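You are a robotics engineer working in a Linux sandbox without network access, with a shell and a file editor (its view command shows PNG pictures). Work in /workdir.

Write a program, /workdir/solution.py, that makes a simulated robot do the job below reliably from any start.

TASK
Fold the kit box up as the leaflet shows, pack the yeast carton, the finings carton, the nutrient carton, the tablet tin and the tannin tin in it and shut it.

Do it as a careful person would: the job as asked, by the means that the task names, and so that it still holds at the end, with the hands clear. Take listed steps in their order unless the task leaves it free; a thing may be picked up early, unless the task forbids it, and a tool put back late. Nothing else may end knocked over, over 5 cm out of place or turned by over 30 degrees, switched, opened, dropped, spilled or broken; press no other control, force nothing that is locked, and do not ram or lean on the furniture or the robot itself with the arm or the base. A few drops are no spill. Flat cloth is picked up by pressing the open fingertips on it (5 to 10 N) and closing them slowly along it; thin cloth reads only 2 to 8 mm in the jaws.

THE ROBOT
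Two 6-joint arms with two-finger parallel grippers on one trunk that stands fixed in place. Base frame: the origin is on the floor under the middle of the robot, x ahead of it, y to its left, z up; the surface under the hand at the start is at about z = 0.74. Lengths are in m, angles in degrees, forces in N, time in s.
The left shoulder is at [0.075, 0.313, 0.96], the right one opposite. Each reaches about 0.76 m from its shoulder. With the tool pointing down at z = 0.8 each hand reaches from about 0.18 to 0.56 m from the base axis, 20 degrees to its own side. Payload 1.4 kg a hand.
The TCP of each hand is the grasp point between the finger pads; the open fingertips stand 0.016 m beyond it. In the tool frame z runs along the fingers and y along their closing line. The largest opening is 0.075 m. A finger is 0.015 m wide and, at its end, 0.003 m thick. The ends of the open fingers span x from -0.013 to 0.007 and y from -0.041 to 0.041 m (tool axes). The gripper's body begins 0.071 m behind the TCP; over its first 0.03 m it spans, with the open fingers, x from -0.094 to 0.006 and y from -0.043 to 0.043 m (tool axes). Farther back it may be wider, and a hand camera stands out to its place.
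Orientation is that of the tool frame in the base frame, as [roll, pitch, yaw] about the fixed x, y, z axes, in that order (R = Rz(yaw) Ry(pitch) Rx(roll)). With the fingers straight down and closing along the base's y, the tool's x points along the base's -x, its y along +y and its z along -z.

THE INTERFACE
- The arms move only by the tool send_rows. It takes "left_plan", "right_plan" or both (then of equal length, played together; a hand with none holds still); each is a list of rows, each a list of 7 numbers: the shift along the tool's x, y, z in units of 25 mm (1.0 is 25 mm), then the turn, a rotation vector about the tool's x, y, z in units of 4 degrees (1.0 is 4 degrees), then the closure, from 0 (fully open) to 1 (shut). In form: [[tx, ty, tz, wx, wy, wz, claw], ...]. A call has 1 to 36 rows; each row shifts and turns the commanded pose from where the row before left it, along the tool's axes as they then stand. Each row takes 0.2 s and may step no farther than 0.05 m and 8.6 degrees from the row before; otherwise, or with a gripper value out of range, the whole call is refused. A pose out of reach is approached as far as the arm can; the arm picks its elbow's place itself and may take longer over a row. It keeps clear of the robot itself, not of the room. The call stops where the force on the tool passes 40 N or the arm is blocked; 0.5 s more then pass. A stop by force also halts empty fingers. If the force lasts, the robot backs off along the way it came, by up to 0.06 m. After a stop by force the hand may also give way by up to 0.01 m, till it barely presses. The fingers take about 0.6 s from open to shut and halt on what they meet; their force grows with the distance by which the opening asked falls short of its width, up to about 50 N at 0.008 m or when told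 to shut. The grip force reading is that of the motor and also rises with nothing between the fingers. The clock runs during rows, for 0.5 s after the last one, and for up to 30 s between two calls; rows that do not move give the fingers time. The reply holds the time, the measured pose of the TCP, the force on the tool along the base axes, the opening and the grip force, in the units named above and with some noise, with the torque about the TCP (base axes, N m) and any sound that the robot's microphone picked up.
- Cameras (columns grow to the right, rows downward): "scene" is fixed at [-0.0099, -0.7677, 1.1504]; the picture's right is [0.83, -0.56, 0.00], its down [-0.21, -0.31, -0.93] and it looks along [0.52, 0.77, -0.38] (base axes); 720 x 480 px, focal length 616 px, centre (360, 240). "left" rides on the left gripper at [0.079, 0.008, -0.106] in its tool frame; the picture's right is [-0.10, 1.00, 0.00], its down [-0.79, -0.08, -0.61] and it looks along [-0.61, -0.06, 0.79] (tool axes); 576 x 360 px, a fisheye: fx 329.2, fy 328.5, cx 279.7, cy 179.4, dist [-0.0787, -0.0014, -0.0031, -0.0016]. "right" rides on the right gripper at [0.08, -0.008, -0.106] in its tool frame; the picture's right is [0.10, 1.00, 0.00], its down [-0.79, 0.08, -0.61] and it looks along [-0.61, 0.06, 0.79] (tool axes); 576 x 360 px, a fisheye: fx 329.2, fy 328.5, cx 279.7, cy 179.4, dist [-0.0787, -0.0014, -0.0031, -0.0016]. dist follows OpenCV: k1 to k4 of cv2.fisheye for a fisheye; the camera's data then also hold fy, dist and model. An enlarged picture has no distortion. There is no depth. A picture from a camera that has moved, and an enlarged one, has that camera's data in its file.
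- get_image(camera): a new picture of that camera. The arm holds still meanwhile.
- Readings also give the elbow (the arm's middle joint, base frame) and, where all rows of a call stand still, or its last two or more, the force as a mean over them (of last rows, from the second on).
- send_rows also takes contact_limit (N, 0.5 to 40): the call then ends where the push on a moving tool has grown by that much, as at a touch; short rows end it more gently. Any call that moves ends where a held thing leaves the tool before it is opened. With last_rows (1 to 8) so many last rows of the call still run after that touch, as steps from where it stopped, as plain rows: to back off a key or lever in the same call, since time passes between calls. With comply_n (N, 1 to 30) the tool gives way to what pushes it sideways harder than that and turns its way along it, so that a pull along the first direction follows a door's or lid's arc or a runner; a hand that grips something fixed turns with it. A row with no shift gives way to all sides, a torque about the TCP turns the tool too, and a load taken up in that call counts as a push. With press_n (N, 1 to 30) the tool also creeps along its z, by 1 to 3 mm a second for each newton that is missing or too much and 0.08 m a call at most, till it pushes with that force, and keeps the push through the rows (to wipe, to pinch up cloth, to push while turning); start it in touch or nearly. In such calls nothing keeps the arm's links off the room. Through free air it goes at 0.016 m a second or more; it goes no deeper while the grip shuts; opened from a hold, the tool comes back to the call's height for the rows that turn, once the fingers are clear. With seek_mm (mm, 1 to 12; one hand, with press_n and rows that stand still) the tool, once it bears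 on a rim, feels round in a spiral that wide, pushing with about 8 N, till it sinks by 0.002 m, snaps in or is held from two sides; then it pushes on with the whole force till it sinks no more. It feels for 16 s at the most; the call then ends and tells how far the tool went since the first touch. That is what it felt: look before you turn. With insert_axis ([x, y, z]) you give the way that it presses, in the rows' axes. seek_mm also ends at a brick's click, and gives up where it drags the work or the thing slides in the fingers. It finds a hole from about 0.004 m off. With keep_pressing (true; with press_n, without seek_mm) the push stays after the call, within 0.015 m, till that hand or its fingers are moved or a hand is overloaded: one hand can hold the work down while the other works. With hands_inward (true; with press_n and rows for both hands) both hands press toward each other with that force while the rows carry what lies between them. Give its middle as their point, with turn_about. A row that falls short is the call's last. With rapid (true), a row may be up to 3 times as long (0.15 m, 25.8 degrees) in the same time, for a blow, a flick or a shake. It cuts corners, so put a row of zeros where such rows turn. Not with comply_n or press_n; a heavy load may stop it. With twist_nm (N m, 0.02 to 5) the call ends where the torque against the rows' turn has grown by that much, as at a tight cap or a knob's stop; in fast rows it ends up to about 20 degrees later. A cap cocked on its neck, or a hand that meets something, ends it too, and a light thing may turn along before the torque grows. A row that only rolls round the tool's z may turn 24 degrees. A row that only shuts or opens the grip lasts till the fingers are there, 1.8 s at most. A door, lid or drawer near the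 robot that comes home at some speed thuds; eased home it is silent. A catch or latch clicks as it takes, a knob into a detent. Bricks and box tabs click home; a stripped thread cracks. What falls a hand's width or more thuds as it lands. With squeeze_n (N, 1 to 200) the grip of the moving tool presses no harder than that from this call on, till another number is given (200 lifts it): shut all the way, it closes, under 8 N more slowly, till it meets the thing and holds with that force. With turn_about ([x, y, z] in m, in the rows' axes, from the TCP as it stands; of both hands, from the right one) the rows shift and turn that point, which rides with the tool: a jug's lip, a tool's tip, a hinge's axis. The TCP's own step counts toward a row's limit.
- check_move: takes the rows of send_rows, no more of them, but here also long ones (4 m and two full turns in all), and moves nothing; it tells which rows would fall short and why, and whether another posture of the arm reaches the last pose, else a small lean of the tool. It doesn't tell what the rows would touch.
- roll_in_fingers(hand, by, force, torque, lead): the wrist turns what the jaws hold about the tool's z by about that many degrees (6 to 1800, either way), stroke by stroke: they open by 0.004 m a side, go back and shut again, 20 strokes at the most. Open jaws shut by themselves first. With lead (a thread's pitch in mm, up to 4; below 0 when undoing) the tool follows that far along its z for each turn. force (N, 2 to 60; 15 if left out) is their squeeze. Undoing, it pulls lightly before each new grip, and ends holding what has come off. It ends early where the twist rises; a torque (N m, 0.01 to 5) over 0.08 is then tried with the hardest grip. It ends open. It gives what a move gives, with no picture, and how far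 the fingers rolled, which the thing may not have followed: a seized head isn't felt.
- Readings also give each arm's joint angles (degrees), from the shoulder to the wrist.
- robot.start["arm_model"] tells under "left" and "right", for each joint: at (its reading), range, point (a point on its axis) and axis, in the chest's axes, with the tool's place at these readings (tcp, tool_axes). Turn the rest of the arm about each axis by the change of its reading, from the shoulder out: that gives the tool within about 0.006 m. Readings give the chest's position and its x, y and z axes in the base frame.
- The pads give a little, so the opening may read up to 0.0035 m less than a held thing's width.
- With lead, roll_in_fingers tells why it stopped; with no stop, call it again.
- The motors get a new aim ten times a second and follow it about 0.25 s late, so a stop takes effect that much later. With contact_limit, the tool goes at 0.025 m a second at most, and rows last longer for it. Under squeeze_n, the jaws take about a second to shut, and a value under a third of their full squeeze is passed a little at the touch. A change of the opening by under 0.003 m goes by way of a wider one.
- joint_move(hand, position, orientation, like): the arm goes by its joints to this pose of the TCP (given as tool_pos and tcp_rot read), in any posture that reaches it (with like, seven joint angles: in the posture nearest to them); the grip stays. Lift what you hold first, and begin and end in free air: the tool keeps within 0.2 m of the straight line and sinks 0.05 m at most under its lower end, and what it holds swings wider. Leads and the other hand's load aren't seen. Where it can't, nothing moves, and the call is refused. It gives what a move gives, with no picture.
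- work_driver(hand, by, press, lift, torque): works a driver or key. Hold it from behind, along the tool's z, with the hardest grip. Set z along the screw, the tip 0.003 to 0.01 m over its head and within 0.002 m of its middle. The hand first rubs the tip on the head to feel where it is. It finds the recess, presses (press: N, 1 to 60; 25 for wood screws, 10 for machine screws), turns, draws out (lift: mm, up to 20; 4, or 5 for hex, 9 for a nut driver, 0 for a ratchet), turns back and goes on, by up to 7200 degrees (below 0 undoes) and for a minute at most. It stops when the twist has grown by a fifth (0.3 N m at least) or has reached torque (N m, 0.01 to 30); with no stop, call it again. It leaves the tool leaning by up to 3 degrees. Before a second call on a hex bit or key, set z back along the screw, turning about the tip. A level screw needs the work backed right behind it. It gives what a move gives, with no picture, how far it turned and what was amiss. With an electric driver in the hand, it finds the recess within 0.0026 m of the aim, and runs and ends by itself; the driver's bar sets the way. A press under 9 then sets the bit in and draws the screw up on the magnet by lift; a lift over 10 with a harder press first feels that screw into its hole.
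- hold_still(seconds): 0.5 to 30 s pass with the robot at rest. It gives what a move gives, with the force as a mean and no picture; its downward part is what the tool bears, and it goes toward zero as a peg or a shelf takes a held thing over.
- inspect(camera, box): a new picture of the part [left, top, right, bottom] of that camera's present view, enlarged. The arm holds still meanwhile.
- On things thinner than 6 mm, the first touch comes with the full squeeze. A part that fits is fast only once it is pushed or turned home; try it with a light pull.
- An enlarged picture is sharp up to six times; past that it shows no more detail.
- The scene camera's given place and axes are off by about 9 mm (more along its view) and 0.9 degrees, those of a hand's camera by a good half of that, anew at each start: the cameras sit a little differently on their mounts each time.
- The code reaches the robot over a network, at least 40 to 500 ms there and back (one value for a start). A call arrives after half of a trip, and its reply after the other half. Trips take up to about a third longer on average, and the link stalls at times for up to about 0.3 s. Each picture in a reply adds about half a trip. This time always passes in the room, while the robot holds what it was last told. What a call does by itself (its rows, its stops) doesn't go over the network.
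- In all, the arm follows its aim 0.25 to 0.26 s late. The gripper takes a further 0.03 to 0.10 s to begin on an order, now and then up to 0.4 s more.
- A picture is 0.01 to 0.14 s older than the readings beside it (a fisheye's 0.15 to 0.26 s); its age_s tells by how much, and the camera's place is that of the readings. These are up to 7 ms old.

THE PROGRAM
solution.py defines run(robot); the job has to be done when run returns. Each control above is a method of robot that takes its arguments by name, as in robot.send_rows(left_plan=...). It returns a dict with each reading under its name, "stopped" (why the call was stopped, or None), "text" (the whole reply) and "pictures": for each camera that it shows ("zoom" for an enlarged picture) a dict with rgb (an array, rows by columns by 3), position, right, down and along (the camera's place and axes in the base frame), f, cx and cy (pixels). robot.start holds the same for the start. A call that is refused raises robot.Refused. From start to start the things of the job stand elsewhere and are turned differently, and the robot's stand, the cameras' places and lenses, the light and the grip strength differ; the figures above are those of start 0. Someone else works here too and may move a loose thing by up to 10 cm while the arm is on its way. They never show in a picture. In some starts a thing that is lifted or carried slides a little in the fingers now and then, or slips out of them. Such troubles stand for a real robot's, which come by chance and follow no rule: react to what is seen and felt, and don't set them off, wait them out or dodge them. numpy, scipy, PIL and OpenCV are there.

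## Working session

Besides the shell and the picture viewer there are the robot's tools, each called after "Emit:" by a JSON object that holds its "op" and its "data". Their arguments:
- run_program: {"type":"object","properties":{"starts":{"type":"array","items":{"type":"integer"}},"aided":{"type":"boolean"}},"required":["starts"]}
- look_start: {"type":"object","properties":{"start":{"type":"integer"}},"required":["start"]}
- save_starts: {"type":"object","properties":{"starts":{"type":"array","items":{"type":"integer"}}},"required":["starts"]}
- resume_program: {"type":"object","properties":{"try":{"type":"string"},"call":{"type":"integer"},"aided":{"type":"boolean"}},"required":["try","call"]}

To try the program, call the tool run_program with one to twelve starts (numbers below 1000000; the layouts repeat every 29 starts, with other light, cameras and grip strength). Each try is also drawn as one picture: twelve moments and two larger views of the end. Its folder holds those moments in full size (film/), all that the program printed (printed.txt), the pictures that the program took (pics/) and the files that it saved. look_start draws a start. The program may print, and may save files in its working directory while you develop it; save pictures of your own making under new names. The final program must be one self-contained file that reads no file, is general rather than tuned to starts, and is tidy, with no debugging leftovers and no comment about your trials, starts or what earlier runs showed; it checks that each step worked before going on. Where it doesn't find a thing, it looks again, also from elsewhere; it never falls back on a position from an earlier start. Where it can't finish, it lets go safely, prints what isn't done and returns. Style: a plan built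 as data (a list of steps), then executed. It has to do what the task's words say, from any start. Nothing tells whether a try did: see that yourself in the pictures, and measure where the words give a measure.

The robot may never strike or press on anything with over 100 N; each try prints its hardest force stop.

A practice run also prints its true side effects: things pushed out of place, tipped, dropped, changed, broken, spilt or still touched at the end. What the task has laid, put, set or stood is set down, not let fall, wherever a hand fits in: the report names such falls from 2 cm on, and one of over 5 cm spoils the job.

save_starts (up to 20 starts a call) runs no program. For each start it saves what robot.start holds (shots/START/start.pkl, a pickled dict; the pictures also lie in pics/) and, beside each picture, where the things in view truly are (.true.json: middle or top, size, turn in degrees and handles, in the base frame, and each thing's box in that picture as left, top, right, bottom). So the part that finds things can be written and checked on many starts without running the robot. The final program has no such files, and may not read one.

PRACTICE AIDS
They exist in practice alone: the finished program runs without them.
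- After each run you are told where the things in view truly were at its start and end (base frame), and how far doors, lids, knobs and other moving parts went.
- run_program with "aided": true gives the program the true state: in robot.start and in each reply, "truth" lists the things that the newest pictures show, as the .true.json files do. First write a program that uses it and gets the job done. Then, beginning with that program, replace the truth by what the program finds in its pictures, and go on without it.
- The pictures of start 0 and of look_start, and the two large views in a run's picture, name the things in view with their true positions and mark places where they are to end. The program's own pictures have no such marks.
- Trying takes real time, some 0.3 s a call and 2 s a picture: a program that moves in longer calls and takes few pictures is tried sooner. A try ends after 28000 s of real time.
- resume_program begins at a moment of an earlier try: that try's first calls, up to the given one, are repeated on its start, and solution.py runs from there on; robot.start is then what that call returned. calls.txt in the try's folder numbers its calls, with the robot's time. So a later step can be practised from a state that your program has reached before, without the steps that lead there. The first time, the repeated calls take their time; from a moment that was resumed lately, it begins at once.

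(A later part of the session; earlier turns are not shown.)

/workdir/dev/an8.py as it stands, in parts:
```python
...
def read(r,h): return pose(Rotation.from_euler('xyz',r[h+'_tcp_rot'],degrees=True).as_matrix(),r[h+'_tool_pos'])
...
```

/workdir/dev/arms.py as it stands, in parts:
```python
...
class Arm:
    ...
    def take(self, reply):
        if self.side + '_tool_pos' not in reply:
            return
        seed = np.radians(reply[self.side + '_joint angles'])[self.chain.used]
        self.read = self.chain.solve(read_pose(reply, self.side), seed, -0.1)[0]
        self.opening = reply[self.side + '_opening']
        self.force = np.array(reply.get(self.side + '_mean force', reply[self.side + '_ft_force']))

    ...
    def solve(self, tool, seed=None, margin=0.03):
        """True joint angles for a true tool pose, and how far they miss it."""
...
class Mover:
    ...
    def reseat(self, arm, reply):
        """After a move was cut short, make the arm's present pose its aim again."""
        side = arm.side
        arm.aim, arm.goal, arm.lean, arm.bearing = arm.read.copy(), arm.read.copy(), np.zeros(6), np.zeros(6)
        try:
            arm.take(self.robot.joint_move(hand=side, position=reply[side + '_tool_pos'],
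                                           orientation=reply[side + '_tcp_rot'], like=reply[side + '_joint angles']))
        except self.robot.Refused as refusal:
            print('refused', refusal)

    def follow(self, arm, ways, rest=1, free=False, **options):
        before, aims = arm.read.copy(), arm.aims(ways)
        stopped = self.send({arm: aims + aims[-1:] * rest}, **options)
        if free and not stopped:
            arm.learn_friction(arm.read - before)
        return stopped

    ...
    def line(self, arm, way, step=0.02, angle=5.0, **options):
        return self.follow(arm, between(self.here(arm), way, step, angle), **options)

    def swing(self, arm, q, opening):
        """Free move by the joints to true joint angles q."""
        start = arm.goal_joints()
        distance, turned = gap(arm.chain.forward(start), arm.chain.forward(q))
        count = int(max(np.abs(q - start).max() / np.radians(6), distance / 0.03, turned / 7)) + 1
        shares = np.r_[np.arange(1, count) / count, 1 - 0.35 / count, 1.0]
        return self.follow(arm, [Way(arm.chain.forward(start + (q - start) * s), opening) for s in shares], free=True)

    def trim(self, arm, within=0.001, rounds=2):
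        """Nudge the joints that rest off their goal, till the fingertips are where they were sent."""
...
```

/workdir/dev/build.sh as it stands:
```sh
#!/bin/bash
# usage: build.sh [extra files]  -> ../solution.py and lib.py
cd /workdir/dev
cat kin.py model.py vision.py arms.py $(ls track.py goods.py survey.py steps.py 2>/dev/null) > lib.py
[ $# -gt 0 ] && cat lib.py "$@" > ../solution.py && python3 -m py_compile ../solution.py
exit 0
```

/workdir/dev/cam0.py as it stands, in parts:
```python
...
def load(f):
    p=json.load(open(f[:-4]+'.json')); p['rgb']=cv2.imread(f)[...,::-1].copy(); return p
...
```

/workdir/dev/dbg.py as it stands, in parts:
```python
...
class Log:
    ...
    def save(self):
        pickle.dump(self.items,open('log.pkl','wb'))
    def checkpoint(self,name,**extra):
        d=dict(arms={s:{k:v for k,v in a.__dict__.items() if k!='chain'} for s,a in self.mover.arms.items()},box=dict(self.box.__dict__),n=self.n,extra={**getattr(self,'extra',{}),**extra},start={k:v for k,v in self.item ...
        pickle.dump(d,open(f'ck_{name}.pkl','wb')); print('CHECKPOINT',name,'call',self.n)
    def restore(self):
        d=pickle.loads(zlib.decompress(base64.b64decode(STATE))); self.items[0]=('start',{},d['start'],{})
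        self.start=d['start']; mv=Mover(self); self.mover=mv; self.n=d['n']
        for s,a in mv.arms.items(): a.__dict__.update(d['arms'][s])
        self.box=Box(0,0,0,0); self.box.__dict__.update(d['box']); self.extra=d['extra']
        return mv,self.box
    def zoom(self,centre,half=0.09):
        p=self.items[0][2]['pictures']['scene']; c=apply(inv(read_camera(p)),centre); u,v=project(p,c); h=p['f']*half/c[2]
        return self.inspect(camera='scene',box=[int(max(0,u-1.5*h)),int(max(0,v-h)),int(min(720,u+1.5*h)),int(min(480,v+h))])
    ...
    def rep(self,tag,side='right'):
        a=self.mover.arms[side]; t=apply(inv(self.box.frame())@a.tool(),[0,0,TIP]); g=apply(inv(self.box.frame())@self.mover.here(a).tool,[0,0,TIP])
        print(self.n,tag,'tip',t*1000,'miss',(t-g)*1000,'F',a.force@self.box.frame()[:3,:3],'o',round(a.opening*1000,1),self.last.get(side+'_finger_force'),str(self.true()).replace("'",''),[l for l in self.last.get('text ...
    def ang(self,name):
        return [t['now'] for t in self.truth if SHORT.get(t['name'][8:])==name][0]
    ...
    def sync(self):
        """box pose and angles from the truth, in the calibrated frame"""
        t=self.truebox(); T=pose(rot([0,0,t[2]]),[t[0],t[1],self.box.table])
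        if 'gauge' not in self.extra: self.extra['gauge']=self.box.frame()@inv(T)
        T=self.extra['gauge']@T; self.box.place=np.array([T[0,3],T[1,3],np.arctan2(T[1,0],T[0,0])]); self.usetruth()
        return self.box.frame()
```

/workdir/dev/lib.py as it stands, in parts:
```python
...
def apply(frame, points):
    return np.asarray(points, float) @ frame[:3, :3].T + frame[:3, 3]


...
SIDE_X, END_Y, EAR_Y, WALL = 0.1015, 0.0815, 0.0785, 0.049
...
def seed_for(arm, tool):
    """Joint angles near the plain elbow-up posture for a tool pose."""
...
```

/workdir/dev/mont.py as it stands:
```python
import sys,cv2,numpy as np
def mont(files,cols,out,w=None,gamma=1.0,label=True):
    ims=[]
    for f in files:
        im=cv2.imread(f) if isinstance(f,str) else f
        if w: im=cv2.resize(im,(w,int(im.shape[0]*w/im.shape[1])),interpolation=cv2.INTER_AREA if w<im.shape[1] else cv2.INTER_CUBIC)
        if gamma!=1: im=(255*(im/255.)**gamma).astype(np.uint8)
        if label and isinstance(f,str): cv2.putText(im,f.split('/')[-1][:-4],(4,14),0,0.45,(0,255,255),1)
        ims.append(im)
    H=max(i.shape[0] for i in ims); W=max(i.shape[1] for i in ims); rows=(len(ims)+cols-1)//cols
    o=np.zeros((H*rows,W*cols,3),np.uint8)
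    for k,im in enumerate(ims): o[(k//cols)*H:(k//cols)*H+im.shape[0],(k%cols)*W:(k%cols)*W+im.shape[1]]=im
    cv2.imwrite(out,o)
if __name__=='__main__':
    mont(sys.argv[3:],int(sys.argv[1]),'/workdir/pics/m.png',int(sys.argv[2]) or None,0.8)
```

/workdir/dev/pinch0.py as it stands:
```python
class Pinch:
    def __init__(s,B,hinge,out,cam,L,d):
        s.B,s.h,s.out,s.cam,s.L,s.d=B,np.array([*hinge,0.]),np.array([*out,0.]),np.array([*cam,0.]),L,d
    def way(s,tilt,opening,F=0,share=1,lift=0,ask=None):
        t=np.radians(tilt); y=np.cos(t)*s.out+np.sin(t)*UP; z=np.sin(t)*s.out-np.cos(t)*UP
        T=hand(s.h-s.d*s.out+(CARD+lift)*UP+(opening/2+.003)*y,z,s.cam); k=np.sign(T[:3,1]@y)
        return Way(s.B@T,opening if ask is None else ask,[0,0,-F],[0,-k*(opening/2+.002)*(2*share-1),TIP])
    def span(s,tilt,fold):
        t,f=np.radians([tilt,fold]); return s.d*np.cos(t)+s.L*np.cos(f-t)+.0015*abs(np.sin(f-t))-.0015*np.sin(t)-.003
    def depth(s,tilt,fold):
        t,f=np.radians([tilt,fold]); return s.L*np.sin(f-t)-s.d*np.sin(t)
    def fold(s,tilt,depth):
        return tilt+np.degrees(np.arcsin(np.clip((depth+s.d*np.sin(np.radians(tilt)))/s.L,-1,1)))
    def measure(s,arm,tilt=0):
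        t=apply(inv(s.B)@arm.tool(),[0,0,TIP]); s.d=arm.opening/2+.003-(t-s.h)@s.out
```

```bash
cd /workdir; head -32 runs/011_start5/printed.txt | cut -c1-260; python3 dev/mont.py 1 900 runs/011_start5/pics/*zoom.png
```

```text
--- -3 20 15 1 0.02
  STOP call 38 stopped in row 5 (right hand): the force on the tool passed its limit at 40 N (the readings are from after the stop); the commanded pose is now the measured one | clock: 79.1
39 ('close', 15) tip [124.5  -0.2   2.5] miss [-0.8 -0.   0.5] F [0.4 0.4 0.6] o 59.0 0.1 {box: (399, -283, 741, 177.0, 0), side+: 0.3} 
  tilt -2.2
40 0 tip [127.7  -0.8   4.1] miss [ 8.  -0.7  1.1] F [ 4.6 -2.9 30.5] o 54.1 0.0 {box: (400, -283, 741, 177.0, 0), side+: 1.2} 
41 6 tip [125.4  -1.2   6.9] miss [ 5.9 -1.1  0.5] F [ 1.2 -1.1 22.3] o 51.5 0.1 {box: (400, -283, 741, 177.0, 0), side+: 1.2} 
--- -3 20 15 3 0.02
48 ('close', 17) tip [122.4  -1.4   1.9] miss [ 3.9 -1.3  0.8] F [ 3.2 -1.4 24.4] o 60.4 10.0 {box: (399, -283, 741, 177.0, 0), side+: 1.1} 
  tilt -1.9
49 0 tip [124.1  -1.    3.7] miss [ 5.5 -1.   0.7] F [ 2.4 -1.6 23. ] o 60.1 9.1 {box: (399, -283, 741, 177.0, 0), side+: 5.1} 
50 6 tip [122.   -1.7   6.8] miss [ 3.6 -1.6  0.3] F [ 2.3 -1.3 22.4] o 60.4 13.4 {box: (399, -283, 741, 177.0, 0), side+: 12.2} 
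51 3s tip [122.   -1.7   6.8] miss [ 3.6 -1.6  0.3] F [ 2.3 -1.3 22.4] o 60.4 13.4 {box: (399, -283, 741, 177.0, 0), side+: 12.2} 
--- -2 20 15 1 0.02
56 ('close', 15) tip [121.5  -0.3   2.1] miss [ 2.  -0.2  0.3] F [ 2.8 -0.9 24.8] o 64.2 14.3 {box: (397, -282, 741, 177.0, 0)} 
  tilt -1.7
57 1 tip [123.3  -0.6   4.1] miss [ 3.7 -0.5  0.6] F [ 2.1 -1.2 23.6] o 64.1 13.5 {box: (397, -282, 741, 177.0, 0), side+: 4.8} 
58 7 tip [121.4  -1.3   7.5] miss [ 2.1 -1.2  0.5] F [ 2.3 -2.5 22.1] o 63.8 10.8 {box: (397, -282, 741, 177.0, 0), side+: 12.6} 
59 3s tip [121.4  -1.3   7.5] miss [ 2.1 -1.2  0.5] F [ 2.3 -2.5 22.1] o 63.8 10.8 {box: (397, -282, 741, 177.0, 0), side+: 12.7} 
--- -4.5 20 15 3 0.02
  STOP call 64 stopped in row 5 (right hand): the force on the tool passed its limit at 40 N (the readings are from after the stop); the commanded pose is now the measured one | clock: 127.4
65 ('close', 13) tip [130.4   0.8   2.6] miss [-0.1  0.2  0.3] F [-0.   0.2  0.8] o 52.8 0.2 {box: (393, -283, 741, 177.0, 0), back ear+: 0.3} 
  tilt -2.7
66 -1.5 tip [132.9   0.9   2.8] miss [12.7  1.1  0.7] F [ 2.5 -2.3 25.6] o 49.6 1.7 {box: (393, -283, 741, 177.0, 0), side+: 3.5, back ear+: 0.3} 
67 4.5 tip [130.3  -0.1   6.6] miss [10.1  0.   1.1] F [ 1.1 -0.9 23.2] o 49.4 0.1 {box: (393, -283, 741, 177.0, 0), side+: 0.6, back ear+: 0.3} 
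--- -3 12 9 1 0.02
72 ('close', 18) tip [121.   -0.6   2.2] miss [ 3.2 -0.5  1. ] F [ 2.9 -2.2 14.6] o 63.0 12.3 {box: (392, -283, 741, 177.0, 0), side+: 0.7, back ear+: 0.3} 
  tilt -2.0
73 0 tip [122.   -0.3   3.7] miss [ 4.2 -0.2  0.7] F [ 3.2 -0.5 15.3] o 62.7 11.5 {box: (392, -283, 741, 177.0, 0), side+: 4.5, back ear+: 0.3} 
74 6 tip [121.2  -0.4   7.1] miss [ 3.5 -0.3  0.5] F [ 3.3  0.7 14.5] o 62.2 9.7 {box: (392, -283, 741, 177.0, 0), side+: 11.8, back ear+: 0.3} 
75 3s tip [121.2  -0.4   7.1] miss [ 3.5 -0.3  0.5] F [ 3.3  0.7 14.5] o 62.2 9.7 {box: (392, -283, 741, 177.0, 0), side+: 11.9, back ear+: 0.3} 
--- -3 20 15 3 0.008
80 ('close', 2) tip [130.9  -0.3   2.2] miss [ 4.9 -0.2  0.6] F [ 1.9 -1.6 24.6] o 50.9 10.8 {box: (387, -282, 741, 177.0, 0), back ear+: 0.3} [ WARN:0@0.006] global loadsave.cpp:275 findDecoder imread_('runs/011_start5/pics/*zoom.png'): can't open/read file: check file path/integrity
Traceback (most recent call last):
  File "/workdir/dev/mont.py", line 15, in <module>
    mont(sys.argv[3:],int(sys.argv[1]),'/workdir/pics/m.png',int(sys.argv[2]) or None,0.8)
    ~~~~^^^^^^^^^^^^^^^^^^^^^^^^^^^^^^^^^^^^^^^^^^^^^^^^^^^^^^^^^^^^^^^^^^^^^^^^^^^^^^^^^^
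  File "/workdir/dev/mont.py", line 6, in mont
    if w: im=cv2.resize(im,(w,int(im.shape[0]*w/im.shape[1])),interpolation=cv2.INTER_AREA if w<im.shape[1] else cv2.INTER_CUBIC)
                                  ^^^^^^^^
AttributeError: 'NoneType' object has no attribute 'shape'
```

View /workdir/pics/m.png

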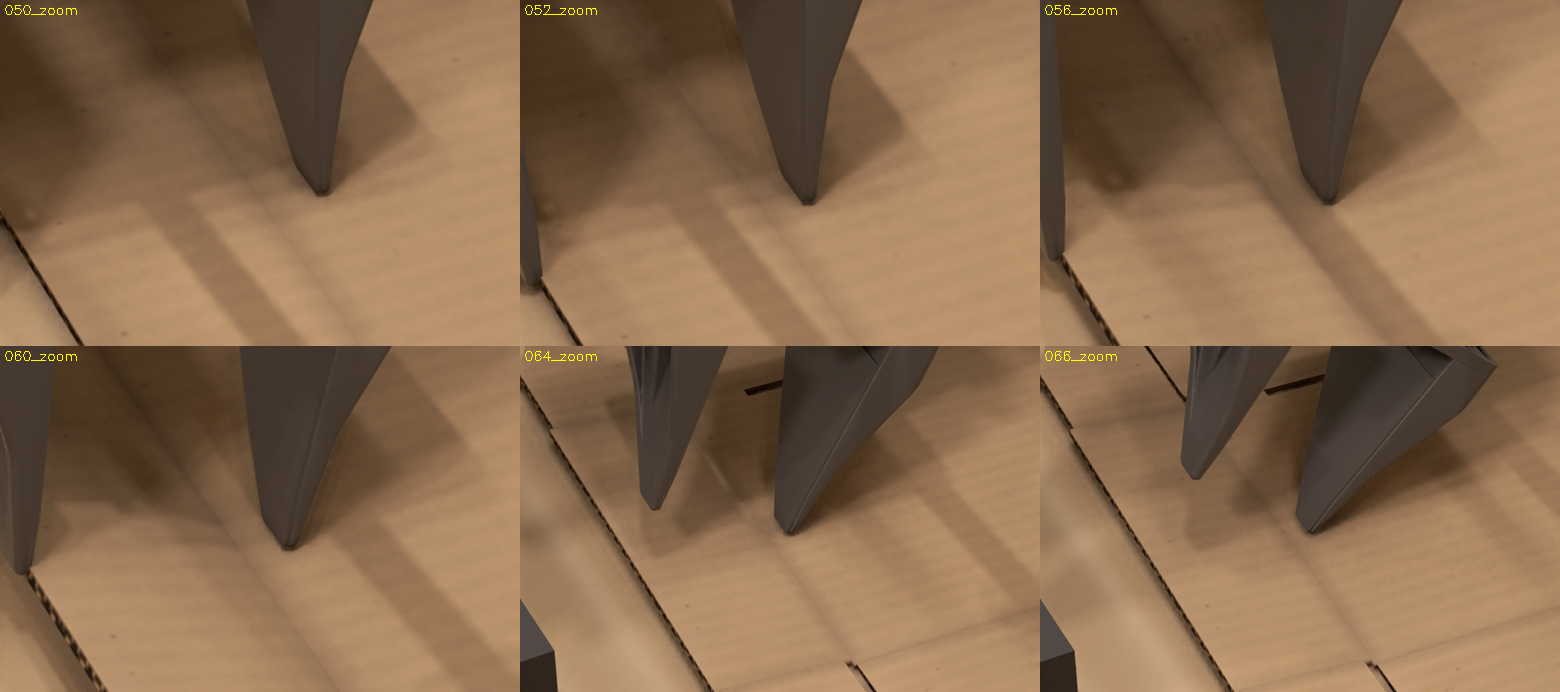

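```bash
cd /workdir/dev
python3 - <<'E'
s=open('arms.py').read()
s=s.replace('''        try:
            arm.take(self.robot.joint_move''','''        if 'commanded pose is now the measured one' in (reply['stopped'] or ''):
            return
        try:
            arm.take(self.robot.joint_move''')
open('arms.py','w').write(s)
E
cat > exp9.py <<'E'
def side(robot,mv,arm,s,t1=38,t2=30,goal=108):
    name='side+' if s>0 else 'side-'
    B=robot.sync(); C=apply(B,[s*.11,0,.03]); F=12; O=.073
    p=Pinch(B,(s*SIDE_X,0),(s,0),(0,1),.0485,.021)
    w=p.way(-3,O,lift=.07); q,e=arm.solve(w.tool,seed_for(arm,w.tool))
    mv.swing(arm,q,w.opening)
    mv.line(arm,p.way(-3,O,lift=.015),.012,free=True)
    mv.line(arm,p.way(-3,O,lift=.007),.004,free=True); mv.trim(arm); robot.rep('trim')
    mv.follow(arm,[p.way(-3,O,lift=.003),p.way(-3,O,lift=.001),p.way(-3,O,3,.5),p.way(-3,O,3,.5),p.way(-3,O,F/2,.5),p.way(-3,O,F,.5)]); robot.rep('press')
    p.measure(arm); print('d',p.d); o=p.span(-3,0); ask=p.span(t1,p.fold(t1,.002))-.007
    mv.follow(arm,[p.way(-3,o,F,.5,ask=ask)],rest=5,squeeze_n=10); robot.rep('close')
    for a,b in ((-1.5,9),(12,24),(27,t1)):
        ws=[]
        for t in np.linspace(a,b,5):
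            o=p.span(t,max(0,p.fold(t,.002))); ws.append(p.way(t,o,F+3,min(.85,.5+(t+3)/12),ask=ask))
        mv.follow(arm,ws); robot.rep((b,round(p.fold(b,.002)),round(o*1000)))
    robot.zoom(C,.06)
    f=p.fold(t1,.002)-20
    mv.follow(arm,[p.way(t,O,8) for t in (t1,t1,*np.linspace(t1,0,7))],squeeze_n=8); robot.rep('untilt'); robot.zoom(C,.06)
    f=robot.ang(name)+2; dp=p.depth(0,f); o=p.span(0,f); ask=p.span(t2,goal)
    mv.follow(arm,[p.way(0,o,10,ask=o-.004)],rest=2); robot.rep('close')
    for a,b in ((5,15),(20,t2)):
        ws=[]
        for t in np.linspace(a,b,3):
            o=p.span(t,p.fold(t,dp)+5); ws.append(p.way(t,o,12))
        mv.follow(arm,ws); robot.rep((b,round(p.fold(b,dp)+5),round(o*1000)))
    mv.line(arm,p.way(t2,ask,12),.003,rest=3); robot.rep(goal); robot.zoom(C,.06)
    mv.line(arm,p.way(t2,.05,8),.005,rest=2); robot.rep('open')
    mv.line(arm,p.way(10,.055,4)); mv.line(arm,p.way(10,.055,0,lift=.08)); robot.rep('up');  robot.zoom(C,.06)
def run(robot):
    robot=Log(robot); mv,box=robot.restore(); arm=mv.arms['right']
    side(robot,mv,arm,1)
    side(robot,mv,arm,-1,45,35)
    robot.hold_still(seconds=10); robot.rep('10s')
    robot.checkpoint('side')
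    robot.hold_still(seconds=30); robot.rep('40s')
    robot.save()
E
./build.sh dbg.py state.py pinch0.py exp9.py
```

```text
(no output)
```

Emit:
{"op": "resume_program", "data": {"try": "007_start5", "call": 33, "aided": true}}

```text
start 5: the program ran to its end; ended at 190 s after 46 calls; force stops 0; side effects: none; picture: runs/012_start5/film.png
truly, at the start (base frame, m): kit box middle [0.402, -0.283, 0.741], turned 177.0 degrees; yeast carton middle [0.449, 0.094, 0.754], turned -105.0 degrees; kit box inside top [0.402, -0.285, 0.743], turned 177.0 degrees; finings carton middle [0.369, 0.073, 0.755], turned -105.0 degrees; nutrient carton middle [0.311, 0.132, 0.755], turned -105.0 degrees; tablet tin middle [0.425, 0.004, 0.755], turned -105.0 degrees; tannin tin middle [0.286, 0.042, 0.755], turned -105.0 degrees; kit box right front ear middle [0.283, -0.168, 0.741], turned to -0.0 degrees (shut 90.0, open 0.0); kit box front wall middle [0.408, -0.177, 0.741], turned to -0.0 degrees (shut 90.0, open 0.0); kit box wall top middle [0.41, -0.149, 0.741], turned to -0.0 degrees (shut 90.0, open 0.0); kit box right side middle [0.276, -0.275, 0.741], turned to 0.0 degrees (shut 90.0, open 0.0); kit box inner wall middle [0.412, -0.122, 0.741], turned to -0.0 degrees (shut 90.0, open 0.0); kit box right back ear middle [0.27, -0.381, 0.741], turned to 0.0 degrees (shut 90.0, open 0.0); kit box back wall middle [0.396, -0.389, 0.741], turned to -0.0 degrees (shut 90.0, open 0.0); kit box left front ear middle [0.534, -0.183, 0.741], turned to -0.0 degrees (shut 90.0, open 0.0); kit box left side middle [0.528, -0.29, 0.741], turned to 0.0 degrees (shut 90.0, open 0.0)
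truly, at the end (base frame, m): kit box middle [0.388, -0.281, 0.742], turned 178.0 degrees; yeast carton middle [0.449, 0.094, 0.754], turned -105.0 degrees; kit box inside top [0.388, -0.283, 0.743], turned 178.0 degrees; finings carton middle [0.369, 0.073, 0.755], turned -105.0 degrees; nutrient carton middle [0.311, 0.132, 0.755], turned -105.0 degrees; tablet tin middle [0.425, 0.004, 0.755], turned -105.0 degrees; tannin tin middle [0.286, 0.042, 0.755], turned -105.0 degrees; kit box left side middle [0.514, -0.286, 0.742], turned to 0.3 degrees (shut 90.0, open 0.0); kit box left back ear middle [0.509, -0.392, 0.742], turned to 0.2 degrees (shut 90.0, open 0.0); kit box left front ear middle [0.518, -0.179, 0.742], turned to 0.0 degrees (shut 90.0, open 0.0); kit box back wall middle [0.384, -0.387, 0.742], turned to -0.0 degrees (shut 90.0, open 0.0); kit box front wall middle [0.392, -0.175, 0.742], turned to 0.1 degrees (shut 90.0, open 0.0); kit box wall top middle [0.393, -0.147, 0.742], turned to 0.0 degrees (shut 90.0, open 0.0); kit box inner wall middle [0.395, -0.12, 0.742], turned to 0.0 degrees (shut 90.0, open 0.0); kit box left lid wing middle [0.495, -0.496, 0.742], turned to 0.1 degrees (shut 90.0, open 0.0); kit box leaflet middle [0.748, -0.281, 0.873], turned -75.0 degrees
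truly, parts that move: kit box right front ear turns from 90 (shut) to 0 (open) degrees: -0 at the start, -0 to -0 on the way, 0 at the end; kit box front wall turns from 90 (shut) to 0 (open) degrees: -0 at the start, -0 to 0.1 on the way, 0.1 at the end; kit box wall top turns from 90 (shut) to 0 (open) degrees: -0 at the start, -0 to -0 on the way, 0 at the end; kit box right side turns from 90 (shut) to 0 (open) degrees: 0 at the start, 0 to 0.2 on the way, 0.1 at the end; kit box inner wall turns from 90 (shut) to 0 (open) degrees: -0 at the start, -0 to -0 on the way, 0 at the end; kit box right back ear turns from 90 (shut) to 0 (open) degrees: 0 at the start, 0 to 0.1 on the way, 0.1 at the end; kit box back wall turns from 90 (shut) to 0 (open) degrees: -0 at the start, -0 to 0.1 on the way, -0 at the end; kit box left front ear turns from 90 (shut) to 0 (open) degrees: -0 at the start, -0 to 0.1 on the way, 0 at the end
8] miss [ 7.2 -2.6  0.4] F [ 3.1 -0.1  9.6] o 60.1 0.0 {box: (398, -282, 741, 177.0, 0)} 
50 108 tip [96.9 -5.  10.1] miss [ 2.2 -5.  -0.6] F [ 2.8 -1.7  9.8] o 25.8 0.0 {box: (399, -281, 741, 177.0, 0)} 
52 open tip [107.5  -4.1  16.6] miss [ 2.1 -4.1 -0.3] F [-2.  -0.6  7.4] o 49.8 0.2 {box: (399, -281, 741, 177.0, 0)} 
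54 up tip [109.8  -0.   89.4] miss [-1.4  0.   1.1] F [-0.1  0.7 -2.5] o 54.6 0.0 {box: (398, -282, 741, 177.0, 0)} 
60 trim tip [-119.7    0.9    6.6] miss [ 0.1  0.9 -0.7] F [-2.1  0.1 -0.4] o 72.8 0.0 {box: (398, -282, 741, 177.0, 0)} 
61 press tip [-116.8    0.1   -0.4] miss [ 3.4  0.2 -1.4] F [ 3.2 -1.3 15.6] o 72.2 0.0 {box: (398, -282, 741, 177.0, 0)} 
d 0.02383248198867103
62 close tip [-117.6    0.7   -0.6] miss [-2.2  0.8 -1.6] F [-3.6 -1.2 12.2] o 63.7 6.5 {box: (398, -282, 741, 177.0, 0), side-: 0.3} 
63 (9, 16, 69) tip [-112.7    1.1    5.5] miss [ 2.   1.1 -3.4] F [-1.1 -1.1 14.1] o 51.2 0.1 {box: (398, -282, 741, 177.0, 0), side-: 0.3} 
64 (24, 38, 66) tip [-107.9    1.5   11.7] miss [ 2.6  1.5 -6. ] F [-3.6  1.1 12.9] o 50.9 0.1 {box: (398, -282, 741, 177.0, 0), side-: 0.3} 
65 (45, 68, 58) tip [-91.8   1.1  17.1] miss [ 8.6  1.1 -8.6] F [ 0.3 -0.1 17.8] o 50.4 0.2 {box: (391, -281, 741, 178.0, 0), side-: 0.3} 
67 untilt tip [-118.8   -0.7    1.7] miss [-1.4 -0.7 -1.4] F [3.2 0.8 7.6] o 72.9 0.1 {box: (391, -281, 741, 178.0, 0), side-: 0.3} 
69 close tip [-115.7   -0.     1.2] miss [-0.2  0.  -1.8] F [-2.4 -1.  10.6] o 64.9 0.0 {box: (393, -281, 741, 177.0, 0), side-: 0.3} 
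70 (15, 30, 67) tip [-113.8    0.2   10.8] miss [-0.8  0.3 -1.7] F [-1.4 -0.5  9.3] o 67.1 0.1 {box: (393, -281, 741, 177.0, 0), side-: 0.3} 
71 (35, 59, 61) tip [-102.4   -0.1   19.7] miss [ 2.7 -0.1 -2.5] F [-4.2  0.1  7.2] o 61.0 0.1 {box: (391, -280, 741, 177.0, 0), side-: 0.3} 
72 108 tip [-88.6   0.7  10.6] miss [ 4.5  0.8 -3.2] F [-2.   0.4  9.6] o 29.9 0.1 {box: (389, -281, 741, 178.0, 0), side-: 0.3} 
74 open tip [-98.7  -0.6  16.9] miss [ 2.  -0.6 -2.2] F [ 0.1 -0.1  5.7] o 49.6 0.1 {box: (389, -280, 741, 178.0, 0), side-: 0.3} 
76 up tip [-107.6   -0.6   80.7] miss [ 0.3 -0.6 -7.6] F [-0.3 -0.  -1.7] o 55.2 0.1 {box: (388, -281, 742, 178.0, 0), side-: 0.3} 
78 10s tip [-107.6   -0.6   80.7] miss [ 0.3 -0.6 -7.6] F [-0.3 -0.  -1.7] o 55.2 0.1 {box: (388, -281, 742, 178.0, 0), side-: 0.3} 
CHECKPOINT side call 78
79 40s tip [-107.6   -0.6   80.7] miss [ 0.3 -0.6 -7.6] F [-0.3 -0.  -1.7] o 55.2 0.1 {box: (388, -281, 742, 178.0, 0), side-: 0.3}
```

```bash
cd /workdir; head -12 runs/012_start5/printed.txt | cut -c1-260; python3 dev/mont.py 4 420 runs/012_start5/pics/*zoom.png; python3 - <<'E'
import pickle
L=pickle.load(open('runs/012_start5/log.pkl','rb'))
for i,(n,kw,r,note) in enumerate(L):
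    if n=='send_rows' and i in range(4,9): print(i,[l for l in r['text'].split('\n') if not l.startswith(('left','chest'))])
E
```

```text
38 trim tip [119.4  -1.9   7.5] miss [-1.  -0.  -0.1] F [-0.2 -0.4 -0.4] o 73.2 0.1 {box: (402, -283, 741, 177.0, 0)} 
39 press tip [120.8  -1.1   2.6] miss [ 1.  -1.   1.7] F [-1.6 -1.6 17. ] o 73.0 0.1 {box: (402, -283, 741, 177.0, 0)} 
d 0.020207791063598927
40 close tip [120.9  -1.1   2.1] miss [ 4. -1.  1.] F [ 3.6 -1.6 14.1] o 61.5 12.6 {box: (401, -283, 741, 177.0, 0)} 
41 (9, 15, 65) tip [116.8  -1.4   8.2] miss [ 0.6 -1.4 -0.3] F [ 0.5 -0.8 12.5] o 52.5 0.1 {box: (400, -282, 741, 177.0, 0)} 
42 (24, 36, 63) tip [113.4  -1.8  14.2] miss [ 0.9 -1.7 -2.6] F [ 2.9 -0.3 12.7] o 51.6 0.0 {box: (400, -282, 741, 177.0, 0)} 
43 (38, 55, 59) tip [108.1  -2.   19.2] miss [ 1.5 -2.  -3.6] F [ 3.   0.1 13.5] o 51.3 0.1 {box: (400, -282, 741, 177.0, 0)} 
45 untilt tip [128.   -0.8   4.5] miss [ 7.5 -0.7  1.5] F [ 0.9 -1.6 10. ] o 73.3 0.0 {box: (400, -282, 741, 177.0, 0)} 
47 close tip [125.3  -1.5   4.5] miss [ 8.4 -1.4  1.5] F [ 3.  -2.1 12.7] o 63.5 0.1 {box: (399, -282, 741, 177.0, 0)} 
48 (15, 28, 64) tip [122.5  -1.9  13. ] miss [ 7.8 -1.8  1. ] F [ 2.4 -1.5 12.3] o 63.0 0.1 {box: (399, -282, 741, 177.0, 0)} 
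49 (30, 49, 60) tip [116.8  -2.7  19.8] miss [ 7.2 -2.6  0.4] F [ 3.1 -0.1  9.6] o 60.1 0.0 {box: (398, -282, 741, 177.0, 0)} 
50 108 tip [96.9 -5.  10.1] miss [ 2.2 -5.  -0.6] F [ 2.8 -1.7  9.8] o 25.8 0.0 {box: (399, -281, 741, 177.0, 0)} 
4 ['clock: 76.1', 'right_tool_pos: [0.2855, -0.2755, 0.7619]', 'right_tcp_rot: [179.5, -1.7, -88.5]', 'right_ft_force: [1.5, 0.6, -0.3]', 'right_torque: [-0.03, 0.02, -0.03]', 'right_opening: 0.0732', 'right_finger_force: 0.0', 'right_joint angles: [18.0, 17.7, 0.0, 142.8, 20.5, 91.5, -73.5]', 'right_elbow: [0.1557, -0.2696, 1.2145]', "right joints allow a turn about the tool's z of: [210.0, -40.0]"]
5 ['clock: 77.4', 'right_tool_pos: [0.2858, -0.2764, 0.7617]', 'right_tcp_rot: [179.6, -1.9, -88.5]', 'right_ft_force: [0.2, 0.4, -0.4]', 'right_torque: [0.04, 0.06, 0.0]', 'right_opening: 0.0732', 'right_finger_force: 0.1', 'right_joint angles: [18.0, 17.7, 0.0, 142.8, 20.5, 91.8, -73.5]', 'right_elbow: [0.1557, -0.2696, 1.2145]', "right joints allow a turn about the tool's z of: [210.0, -40.0]"]
6 ['clock: 79.6', 'right_tool_pos: [0.2842, -0.2772, 0.7566]', 'right_tcp_rot: [178.9, -1.8, -88.9]', 'right_ft_force: [1.7, 1.5, 17.0]', 'right_torque: [0.14, 0.59, -0.08]', 'right_opening: 0.073', 'right_finger_force: 0.1', 'right_joint angles: [17.7, 19.0, 0.0, 142.8, 19.7, 91.4, -73.4]', 'right_elbow: [0.161, -0.2693, 1.2105]', "right joints allow a turn about the tool's z of: [210.0, -40.0]"]
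7 ['clock: 81.6', 'right_tool_pos: [0.2844, -0.2771, 0.7564]', 'right_tcp_rot: [177.9, -2.0, -88.8]', 'right_ft_force: [-4.2, 1.8, 13.7]', 'right_mean force: [-3.45, 1.82, 14.1]', 'right_torque: [0.06, -0.41, 0.03]', 'right_opening: 0.0615', 'right_finger_force: 12.6', 'right_joint angles: [17.6, 19.8, 0.0, 141.7, 21.1, 91.4, -73.5]', 'right_elbow: [0.1631, -0.2687, 1.2093]', "right joints allow a turn about the tool's z of: [210.0, -40.0]"]
8 ['clock: 84.1', 'right_tool_pos: [0.2911, -0.2762, 0.7643]', 'right_tcp_rot: [166.3, -0.6, -89.0]', 'right_ft_force: [-0.5, 0.8, 12.5]', 'right_torque: [-0.03, -0.37, 0.01]', 'right_opening: 0.0525', 'right_finger_force: 0.1', 'right_joint angles: [14.6, 26.9, 0.0, 128.6, 37.9, 87.4, -76.6]', 'right_elbow: [0.1931, -0.2619, 1.1945]', "right joints allow a turn about the tool's z of: [210.0, -30.0]"]
```

View /workdir/pics/m.png

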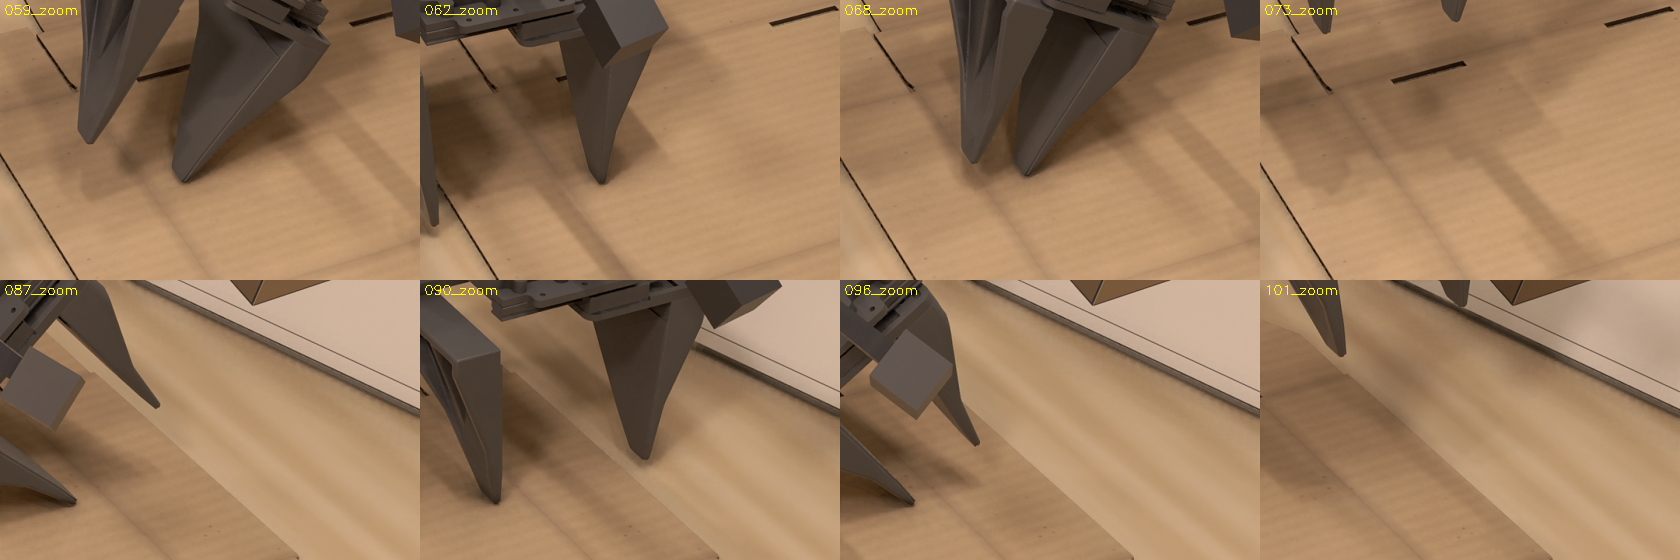

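```bash
cd /workdir/dev; cat > exp8.py <<'E'
def run(robot):
    robot=Log(robot); mv,box=robot.restore(); arm=mv.arms['right']; B=robot.sync()
    C=apply(B,[.14,0,.005])
    p=Pinch(B,(SIDE_X,0),(1,0),(0,1),.0485,.020)
    w=p.way(-2,.072,lift=.04); q,e=arm.solve(w.tool,seed_for(arm,w.tool))
    mv.swing(arm,q,w.opening)
    def st(): return (round(robot.ang('side+'),1),robot.last['right_finger_force'],round(arm.opening*1000,1),round(arm.force[2]))
    for t0,F,sq,mode in ((-3,12,10,'fine'),(-3,12,10,'one'),(-3,14,18,'one'),(-3,12,10,'slow'),(-3,14,18,'fine'),(-3,12,10,'one')):
        d=.021; B=robot.sync(); p=Pinch(B,(SIDE_X,0),(1,0),(0,1),.0485,d); O=d+.052
        mv.line(arm,p.way(t0,O,lift=.015),.008,free=True)
        mv.line(arm,p.way(t0,O,lift=.007),.004,free=True); mv.trim(arm)
        mv.follow(arm,[p.way(t0,O,lift=.003),p.way(t0,O,lift=.001),p.way(t0,O,3,.5),p.way(t0,O,3,.5),p.way(t0,O,F/2,.5),p.way(t0,O,F,.5)])
        p.measure(arm); o=p.span(t0,0); ask=o-.014
        mv.follow(arm,[p.way(t0,o,F,.5,ask=ask)],rest=5,squeeze_n=sq); out=[round(o*1000,1),st()]
        W=lambda t:p.way(t,o,F+3,min(.85,.5+(t-t0)/12),ask=ask)
        for ts in {'fine':[[t] for t in np.linspace(-1.5,8,5)],'one':[np.linspace(-1.5,8,5)],'slow':[np.linspace(-2.5,8,18)]}[mode]:
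            mv.follow(arm,[W(t) for t in ts]); out.append(st())
        print(t0,F,sq,mode,out)
        if robot.ang('side+')>5 and mode=='fine':
            robot.zoom(C,.02); out=[]
            for s in (8,6,5,4,3,2,1):
                mv.follow(arm,[W(8)],rest=4,squeeze_n=s); out.append((s,st()))
                if robot.ang('side+')<3: break
            print('   ',out)
        mv.follow(arm,[p.way(8,O,5)],rest=2)
    robot.save()
E
./build.sh dbg.py state.py pinch0.py exp8.py
```

```text
(no output)
```

Emit:
{"op": "resume_program", "data": {"try": "007_start5", "call": 33, "aided": true}}

```text
start 5: the program ran to its end; ended at 171 s after 60 calls; force stops 0; side effects: kit box is still touched; picture: runs/013_start5/film.png
truly, at the start (base frame, m): kit box middle [0.402, -0.283, 0.741], turned 177.0 degrees; yeast carton middle [0.449, 0.094, 0.754], turned -105.0 degrees; kit box inside top [0.402, -0.285, 0.743], turned 177.0 degrees; finings carton middle [0.369, 0.073, 0.755], turned -105.0 degrees; nutrient carton middle [0.311, 0.132, 0.755], turned -105.0 degrees; tablet tin middle [0.425, 0.004, 0.755], turned -105.0 degrees; tannin tin middle [0.286, 0.042, 0.755], turned -105.0 degrees; kit box right front ear middle [0.283, -0.168, 0.741], turned to -0.0 degrees (shut 90.0, open 0.0); kit box front wall middle [0.408, -0.177, 0.741], turned to -0.0 degrees (shut 90.0, open 0.0); kit box wall top middle [0.41, -0.149, 0.741], turned to -0.0 degrees (shut 90.0, open 0.0); kit box right side middle [0.276, -0.275, 0.741], turned to 0.0 degrees (shut 90.0, open 0.0); kit box inner wall middle [0.412, -0.122, 0.741], turned to -0.0 degrees (shut 90.0, open 0.0); kit box right back ear middle [0.27, -0.381, 0.741], turned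 to 0.0 degrees (shut 90.0, open 0.0); kit box back wall middle [0.396, -0.389, 0.741], turned to -0.0 degrees (shut 90.0, open 0.0); kit box left front ear middle [0.534, -0.183, 0.741], turned to -0.0 degrees (shut 90.0, open 0.0); kit box left side middle [0.528, -0.29, 0.741], turned to 0.0 degrees (shut 90.0, open 0.0)
truly, at the end (base frame, m): kit box middle [0.398, -0.282, 0.741], turned 177.0 degrees; yeast carton middle [0.449, 0.094, 0.754], turned -105.0 degrees; kit box inside top [0.398, -0.284, 0.743], turned 177.0 degrees; finings carton middle [0.369, 0.073, 0.755], turned -105.0 degrees; nutrient carton middle [0.311, 0.132, 0.755], turned -105.0 degrees; tablet tin middle [0.425, 0.004, 0.755], turned -105.0 degrees; tannin tin middle [0.286, 0.042, 0.755], turned -105.0 degrees; kit box right side middle [0.272, -0.275, 0.742], turned to 0.1 degrees (shut 90.0, open 0.0); kit box right front ear middle [0.278, -0.168, 0.742], turned to 0.0 degrees (shut 90.0, open 0.0); kit box right back ear middle [0.267, -0.381, 0.742], turned to 0.2 degrees (shut 90.0, open 0.0); kit box front wall middle [0.404, -0.176, 0.742], turned to 0.1 degrees (shut 90.0, open 0.0); kit box back wall middle [0.392, -0.388, 0.742], turned to 0.1 degrees (shut 90.0, open 0.0); kit box wall top middle [0.405, -0.148, 0.742], turned to -0.0 degrees (shut 90.0, open 0.0); kit box inner wall middle [0.407, -0.121, 0.742], turned to -0.0 degrees (shut 90.0, open 0.0); kit box right lid wing middle [0.271, -0.486, 0.742], turned to 0.0 degrees (shut 90.0, open 0.0); kit box lid middle [0.387, -0.489, 0.742], turned to -0.1 degrees (shut 90.0, open 0.0)
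truly, parts that move: kit box right front ear turns from 90 (shut) to 0 (open) degrees: -0 at the start, -0 to -0 on the way, 0 at the end; kit box front wall turns from 90 (shut) to 0 (open) degrees: -0 at the start, -0 to 0.1 on the way, 0.1 at the end; kit box wall top turns from 90 (shut) to 0 (open) degrees: -0 at the start, -0 to -0 on the way, -0 at the end; kit box right side turns from 90 (shut) to 0 (open) degrees: 0 at the start, 0 to 14.4 on the way, 0.1 at the end; kit box inner wall turns from 90 (shut) to 0 (open) degrees: -0 at the start, -0 to -0 on the way, -0 at the end; kit box right back ear turns from 90 (shut) to 0 (open) degrees: 0 at the start, 0 to 0.2 on the way, 0.2 at the end; kit box back wall turns from 90 (shut) to 0 (open) degrees: -0 at the start, -0 to 0.1 on the way, 0.1 at the end; kit box left front ear turns from 90 (shut) to 0 (open) degrees: -0 at the start, -0 to -0 on the way, -0 at the end
-3 12 10 fine [np.float64(64.3), (0.1, 6.7, 61.2, 14), (1.9, 6.0, 61.2, 18), (5.3, 11.3, 59.9, 16), (7.9, 9.7, 59.8, 17), (10.6, 9.5, 59.7, 16), (13.5, 8.7, 59.4, 17)]
    [(8, (13.5, 8.3, 59.4, 15)), (6, (13.6, 8.3, 59.1, 15)), (5, (13.6, 8.2, 59.1, 15)), (4, (13.6, 8.4, 59.1, 15)), (3, (13.7, 5.8, 59.1, 16)), (2, (13.7, 5.7, 59.1, 16)), (1, (13.7, 5.8, 59.1, 16))]
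-3 12 10 one [np.float64(65.1), (0.1, 11.0, 60.4, 13), (13.8, 8.1, 60.0, 16)]
-3 14 18 one [np.float64(64.6), (0.1, 14.2, 60.1, 16), (14.4, 14.5, 59.4, 18)]
-3 12 10 slow [np.float64(66.2), (0.5, 11.2, 60.4, 17), (13.8, 7.5, 60.1, 15)]
-3 14 18 fine [np.float64(64.7), (0.1, 15.7, 60.5, 20), (1.7, 15.5, 60.5, 21), (4.8, 14.4, 60.3, 20), (8.1, 15.9, 59.8, 20), (11.1, 14.2, 60.0, 19), (13.8, 15.2, 59.3, 19)]
    [(8, (0.1, 0.0, 50.4, 18))]
-3 12 10 one [np.float64(66.8), (0.1, 13.9, 63.8, 17), (13.9, 10.8, 62.8, 17)]
```

```bash
cd /workdir/dev; cat > exp9.py <<'E'
def side(robot,mv,arm,s,t1=38,t2=30,goal=108):
    name='side+' if s>0 else 'side-'
    def st(): return (round(robot.ang(name),1),robot.last['right_finger_force'],round(arm.opening*1000,1),round(arm.force[2]))
    B=robot.sync(); C=apply(B,[s*.11,0,.03]); F=13; O=.073
    p=Pinch(B,(s*SIDE_X,0),(s,0),(0,1),.0485,.021)
    w=p.way(-3,O,lift=.07); q,e=arm.solve(w.tool,seed_for(arm,w.tool))
    mv.swing(arm,q,w.opening)
    for k in range(4):
        B=robot.sync(); p=Pinch(B,(s*SIDE_X,0),(s,0),(0,1),.0485,.021)
        mv.line(arm,p.way(-3,O,lift=.015),.012,free=True)
        mv.line(arm,p.way(-3,O,lift=.007),.004,free=True); mv.trim(arm)
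        mv.follow(arm,[p.way(-3,O,lift=.003),p.way(-3,O,lift=.001),p.way(-3,O,3,.5),p.way(-3,O,3,.5),p.way(-3,O,F/2,.4),p.way(-3,O,F,.4)]); robot.rep('press')
        p.measure(arm); o=p.span(-3,0)-.003; ask=.040
        mv.follow(arm,[p.way(-3,o,F,.4,ask=ask)],rest=5,squeeze_n=14); robot.rep('close'); out=[round(p.d*1000),round(o*1000)]
        for t in np.r_[0,3,6,9,12,16,20,np.arange(25,t1,5),t1]:
            o=p.span(t,max(0,p.fold(t,.001)))-.003; mv.follow(arm,[p.way(t,o,F+3,min(.85,.5+(t+3)/12),ask=ask)]); out.append((int(t),*st()))
            if arm.opening<ask+.006: break
        print(out)
        if robot.ang(name)>45: break
        mv.follow(arm,[p.way(t,O,5)],rest=2); robot.rep('fail')
    robot.zoom(C,.06)
    mv.follow(arm,[p.way(t,O,8) for t in (t1,t1,*np.linspace(t1,0,7))],squeeze_n=8); robot.rep('untilt'); robot.zoom(C,.06)
    f=robot.ang(name)+2; dp=p.depth(0,f); o=p.span(0,f); ask=p.span(t2,goal)
    mv.follow(arm,[p.way(0,o,10,ask=o-.004)],rest=2); robot.rep('close')
    for a,b in ((5,15),(20,t2)):
        ws=[]
        for t in np.linspace(a,b,3):
            o=p.span(t,p.fold(t,dp)+5); ws.append(p.way(t,o,12))
        mv.follow(arm,ws); robot.rep((b,round(p.fold(b,dp)+5),round(o*1000)))
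    mv.line(arm,p.way(t2,ask,12),.003,rest=3); robot.rep(goal); robot.zoom(C,.06)
    mv.line(arm,p.way(t2,.05,8),.005,rest=2); robot.rep('open')
    mv.line(arm,p.way(10,.055,4)); mv.line(arm,p.way(10,.055,0,lift=.08)); robot.rep('up');  robot.zoom(C,.06)
def run(robot):
    robot=Log(robot); mv,box=robot.restore(); arm=mv.arms['right']
    side(robot,mv,arm,1)
    side(robot,mv,arm,-1,45,35)
    robot.hold_still(seconds=10); robot.rep('10s')
    robot.checkpoint('side')
    robot.hold_still(seconds=30); robot.rep('40s')
    robot.save()
E
./build.sh dbg.py state.py pinch0.py exp9.py
```

```text
(no output)
```

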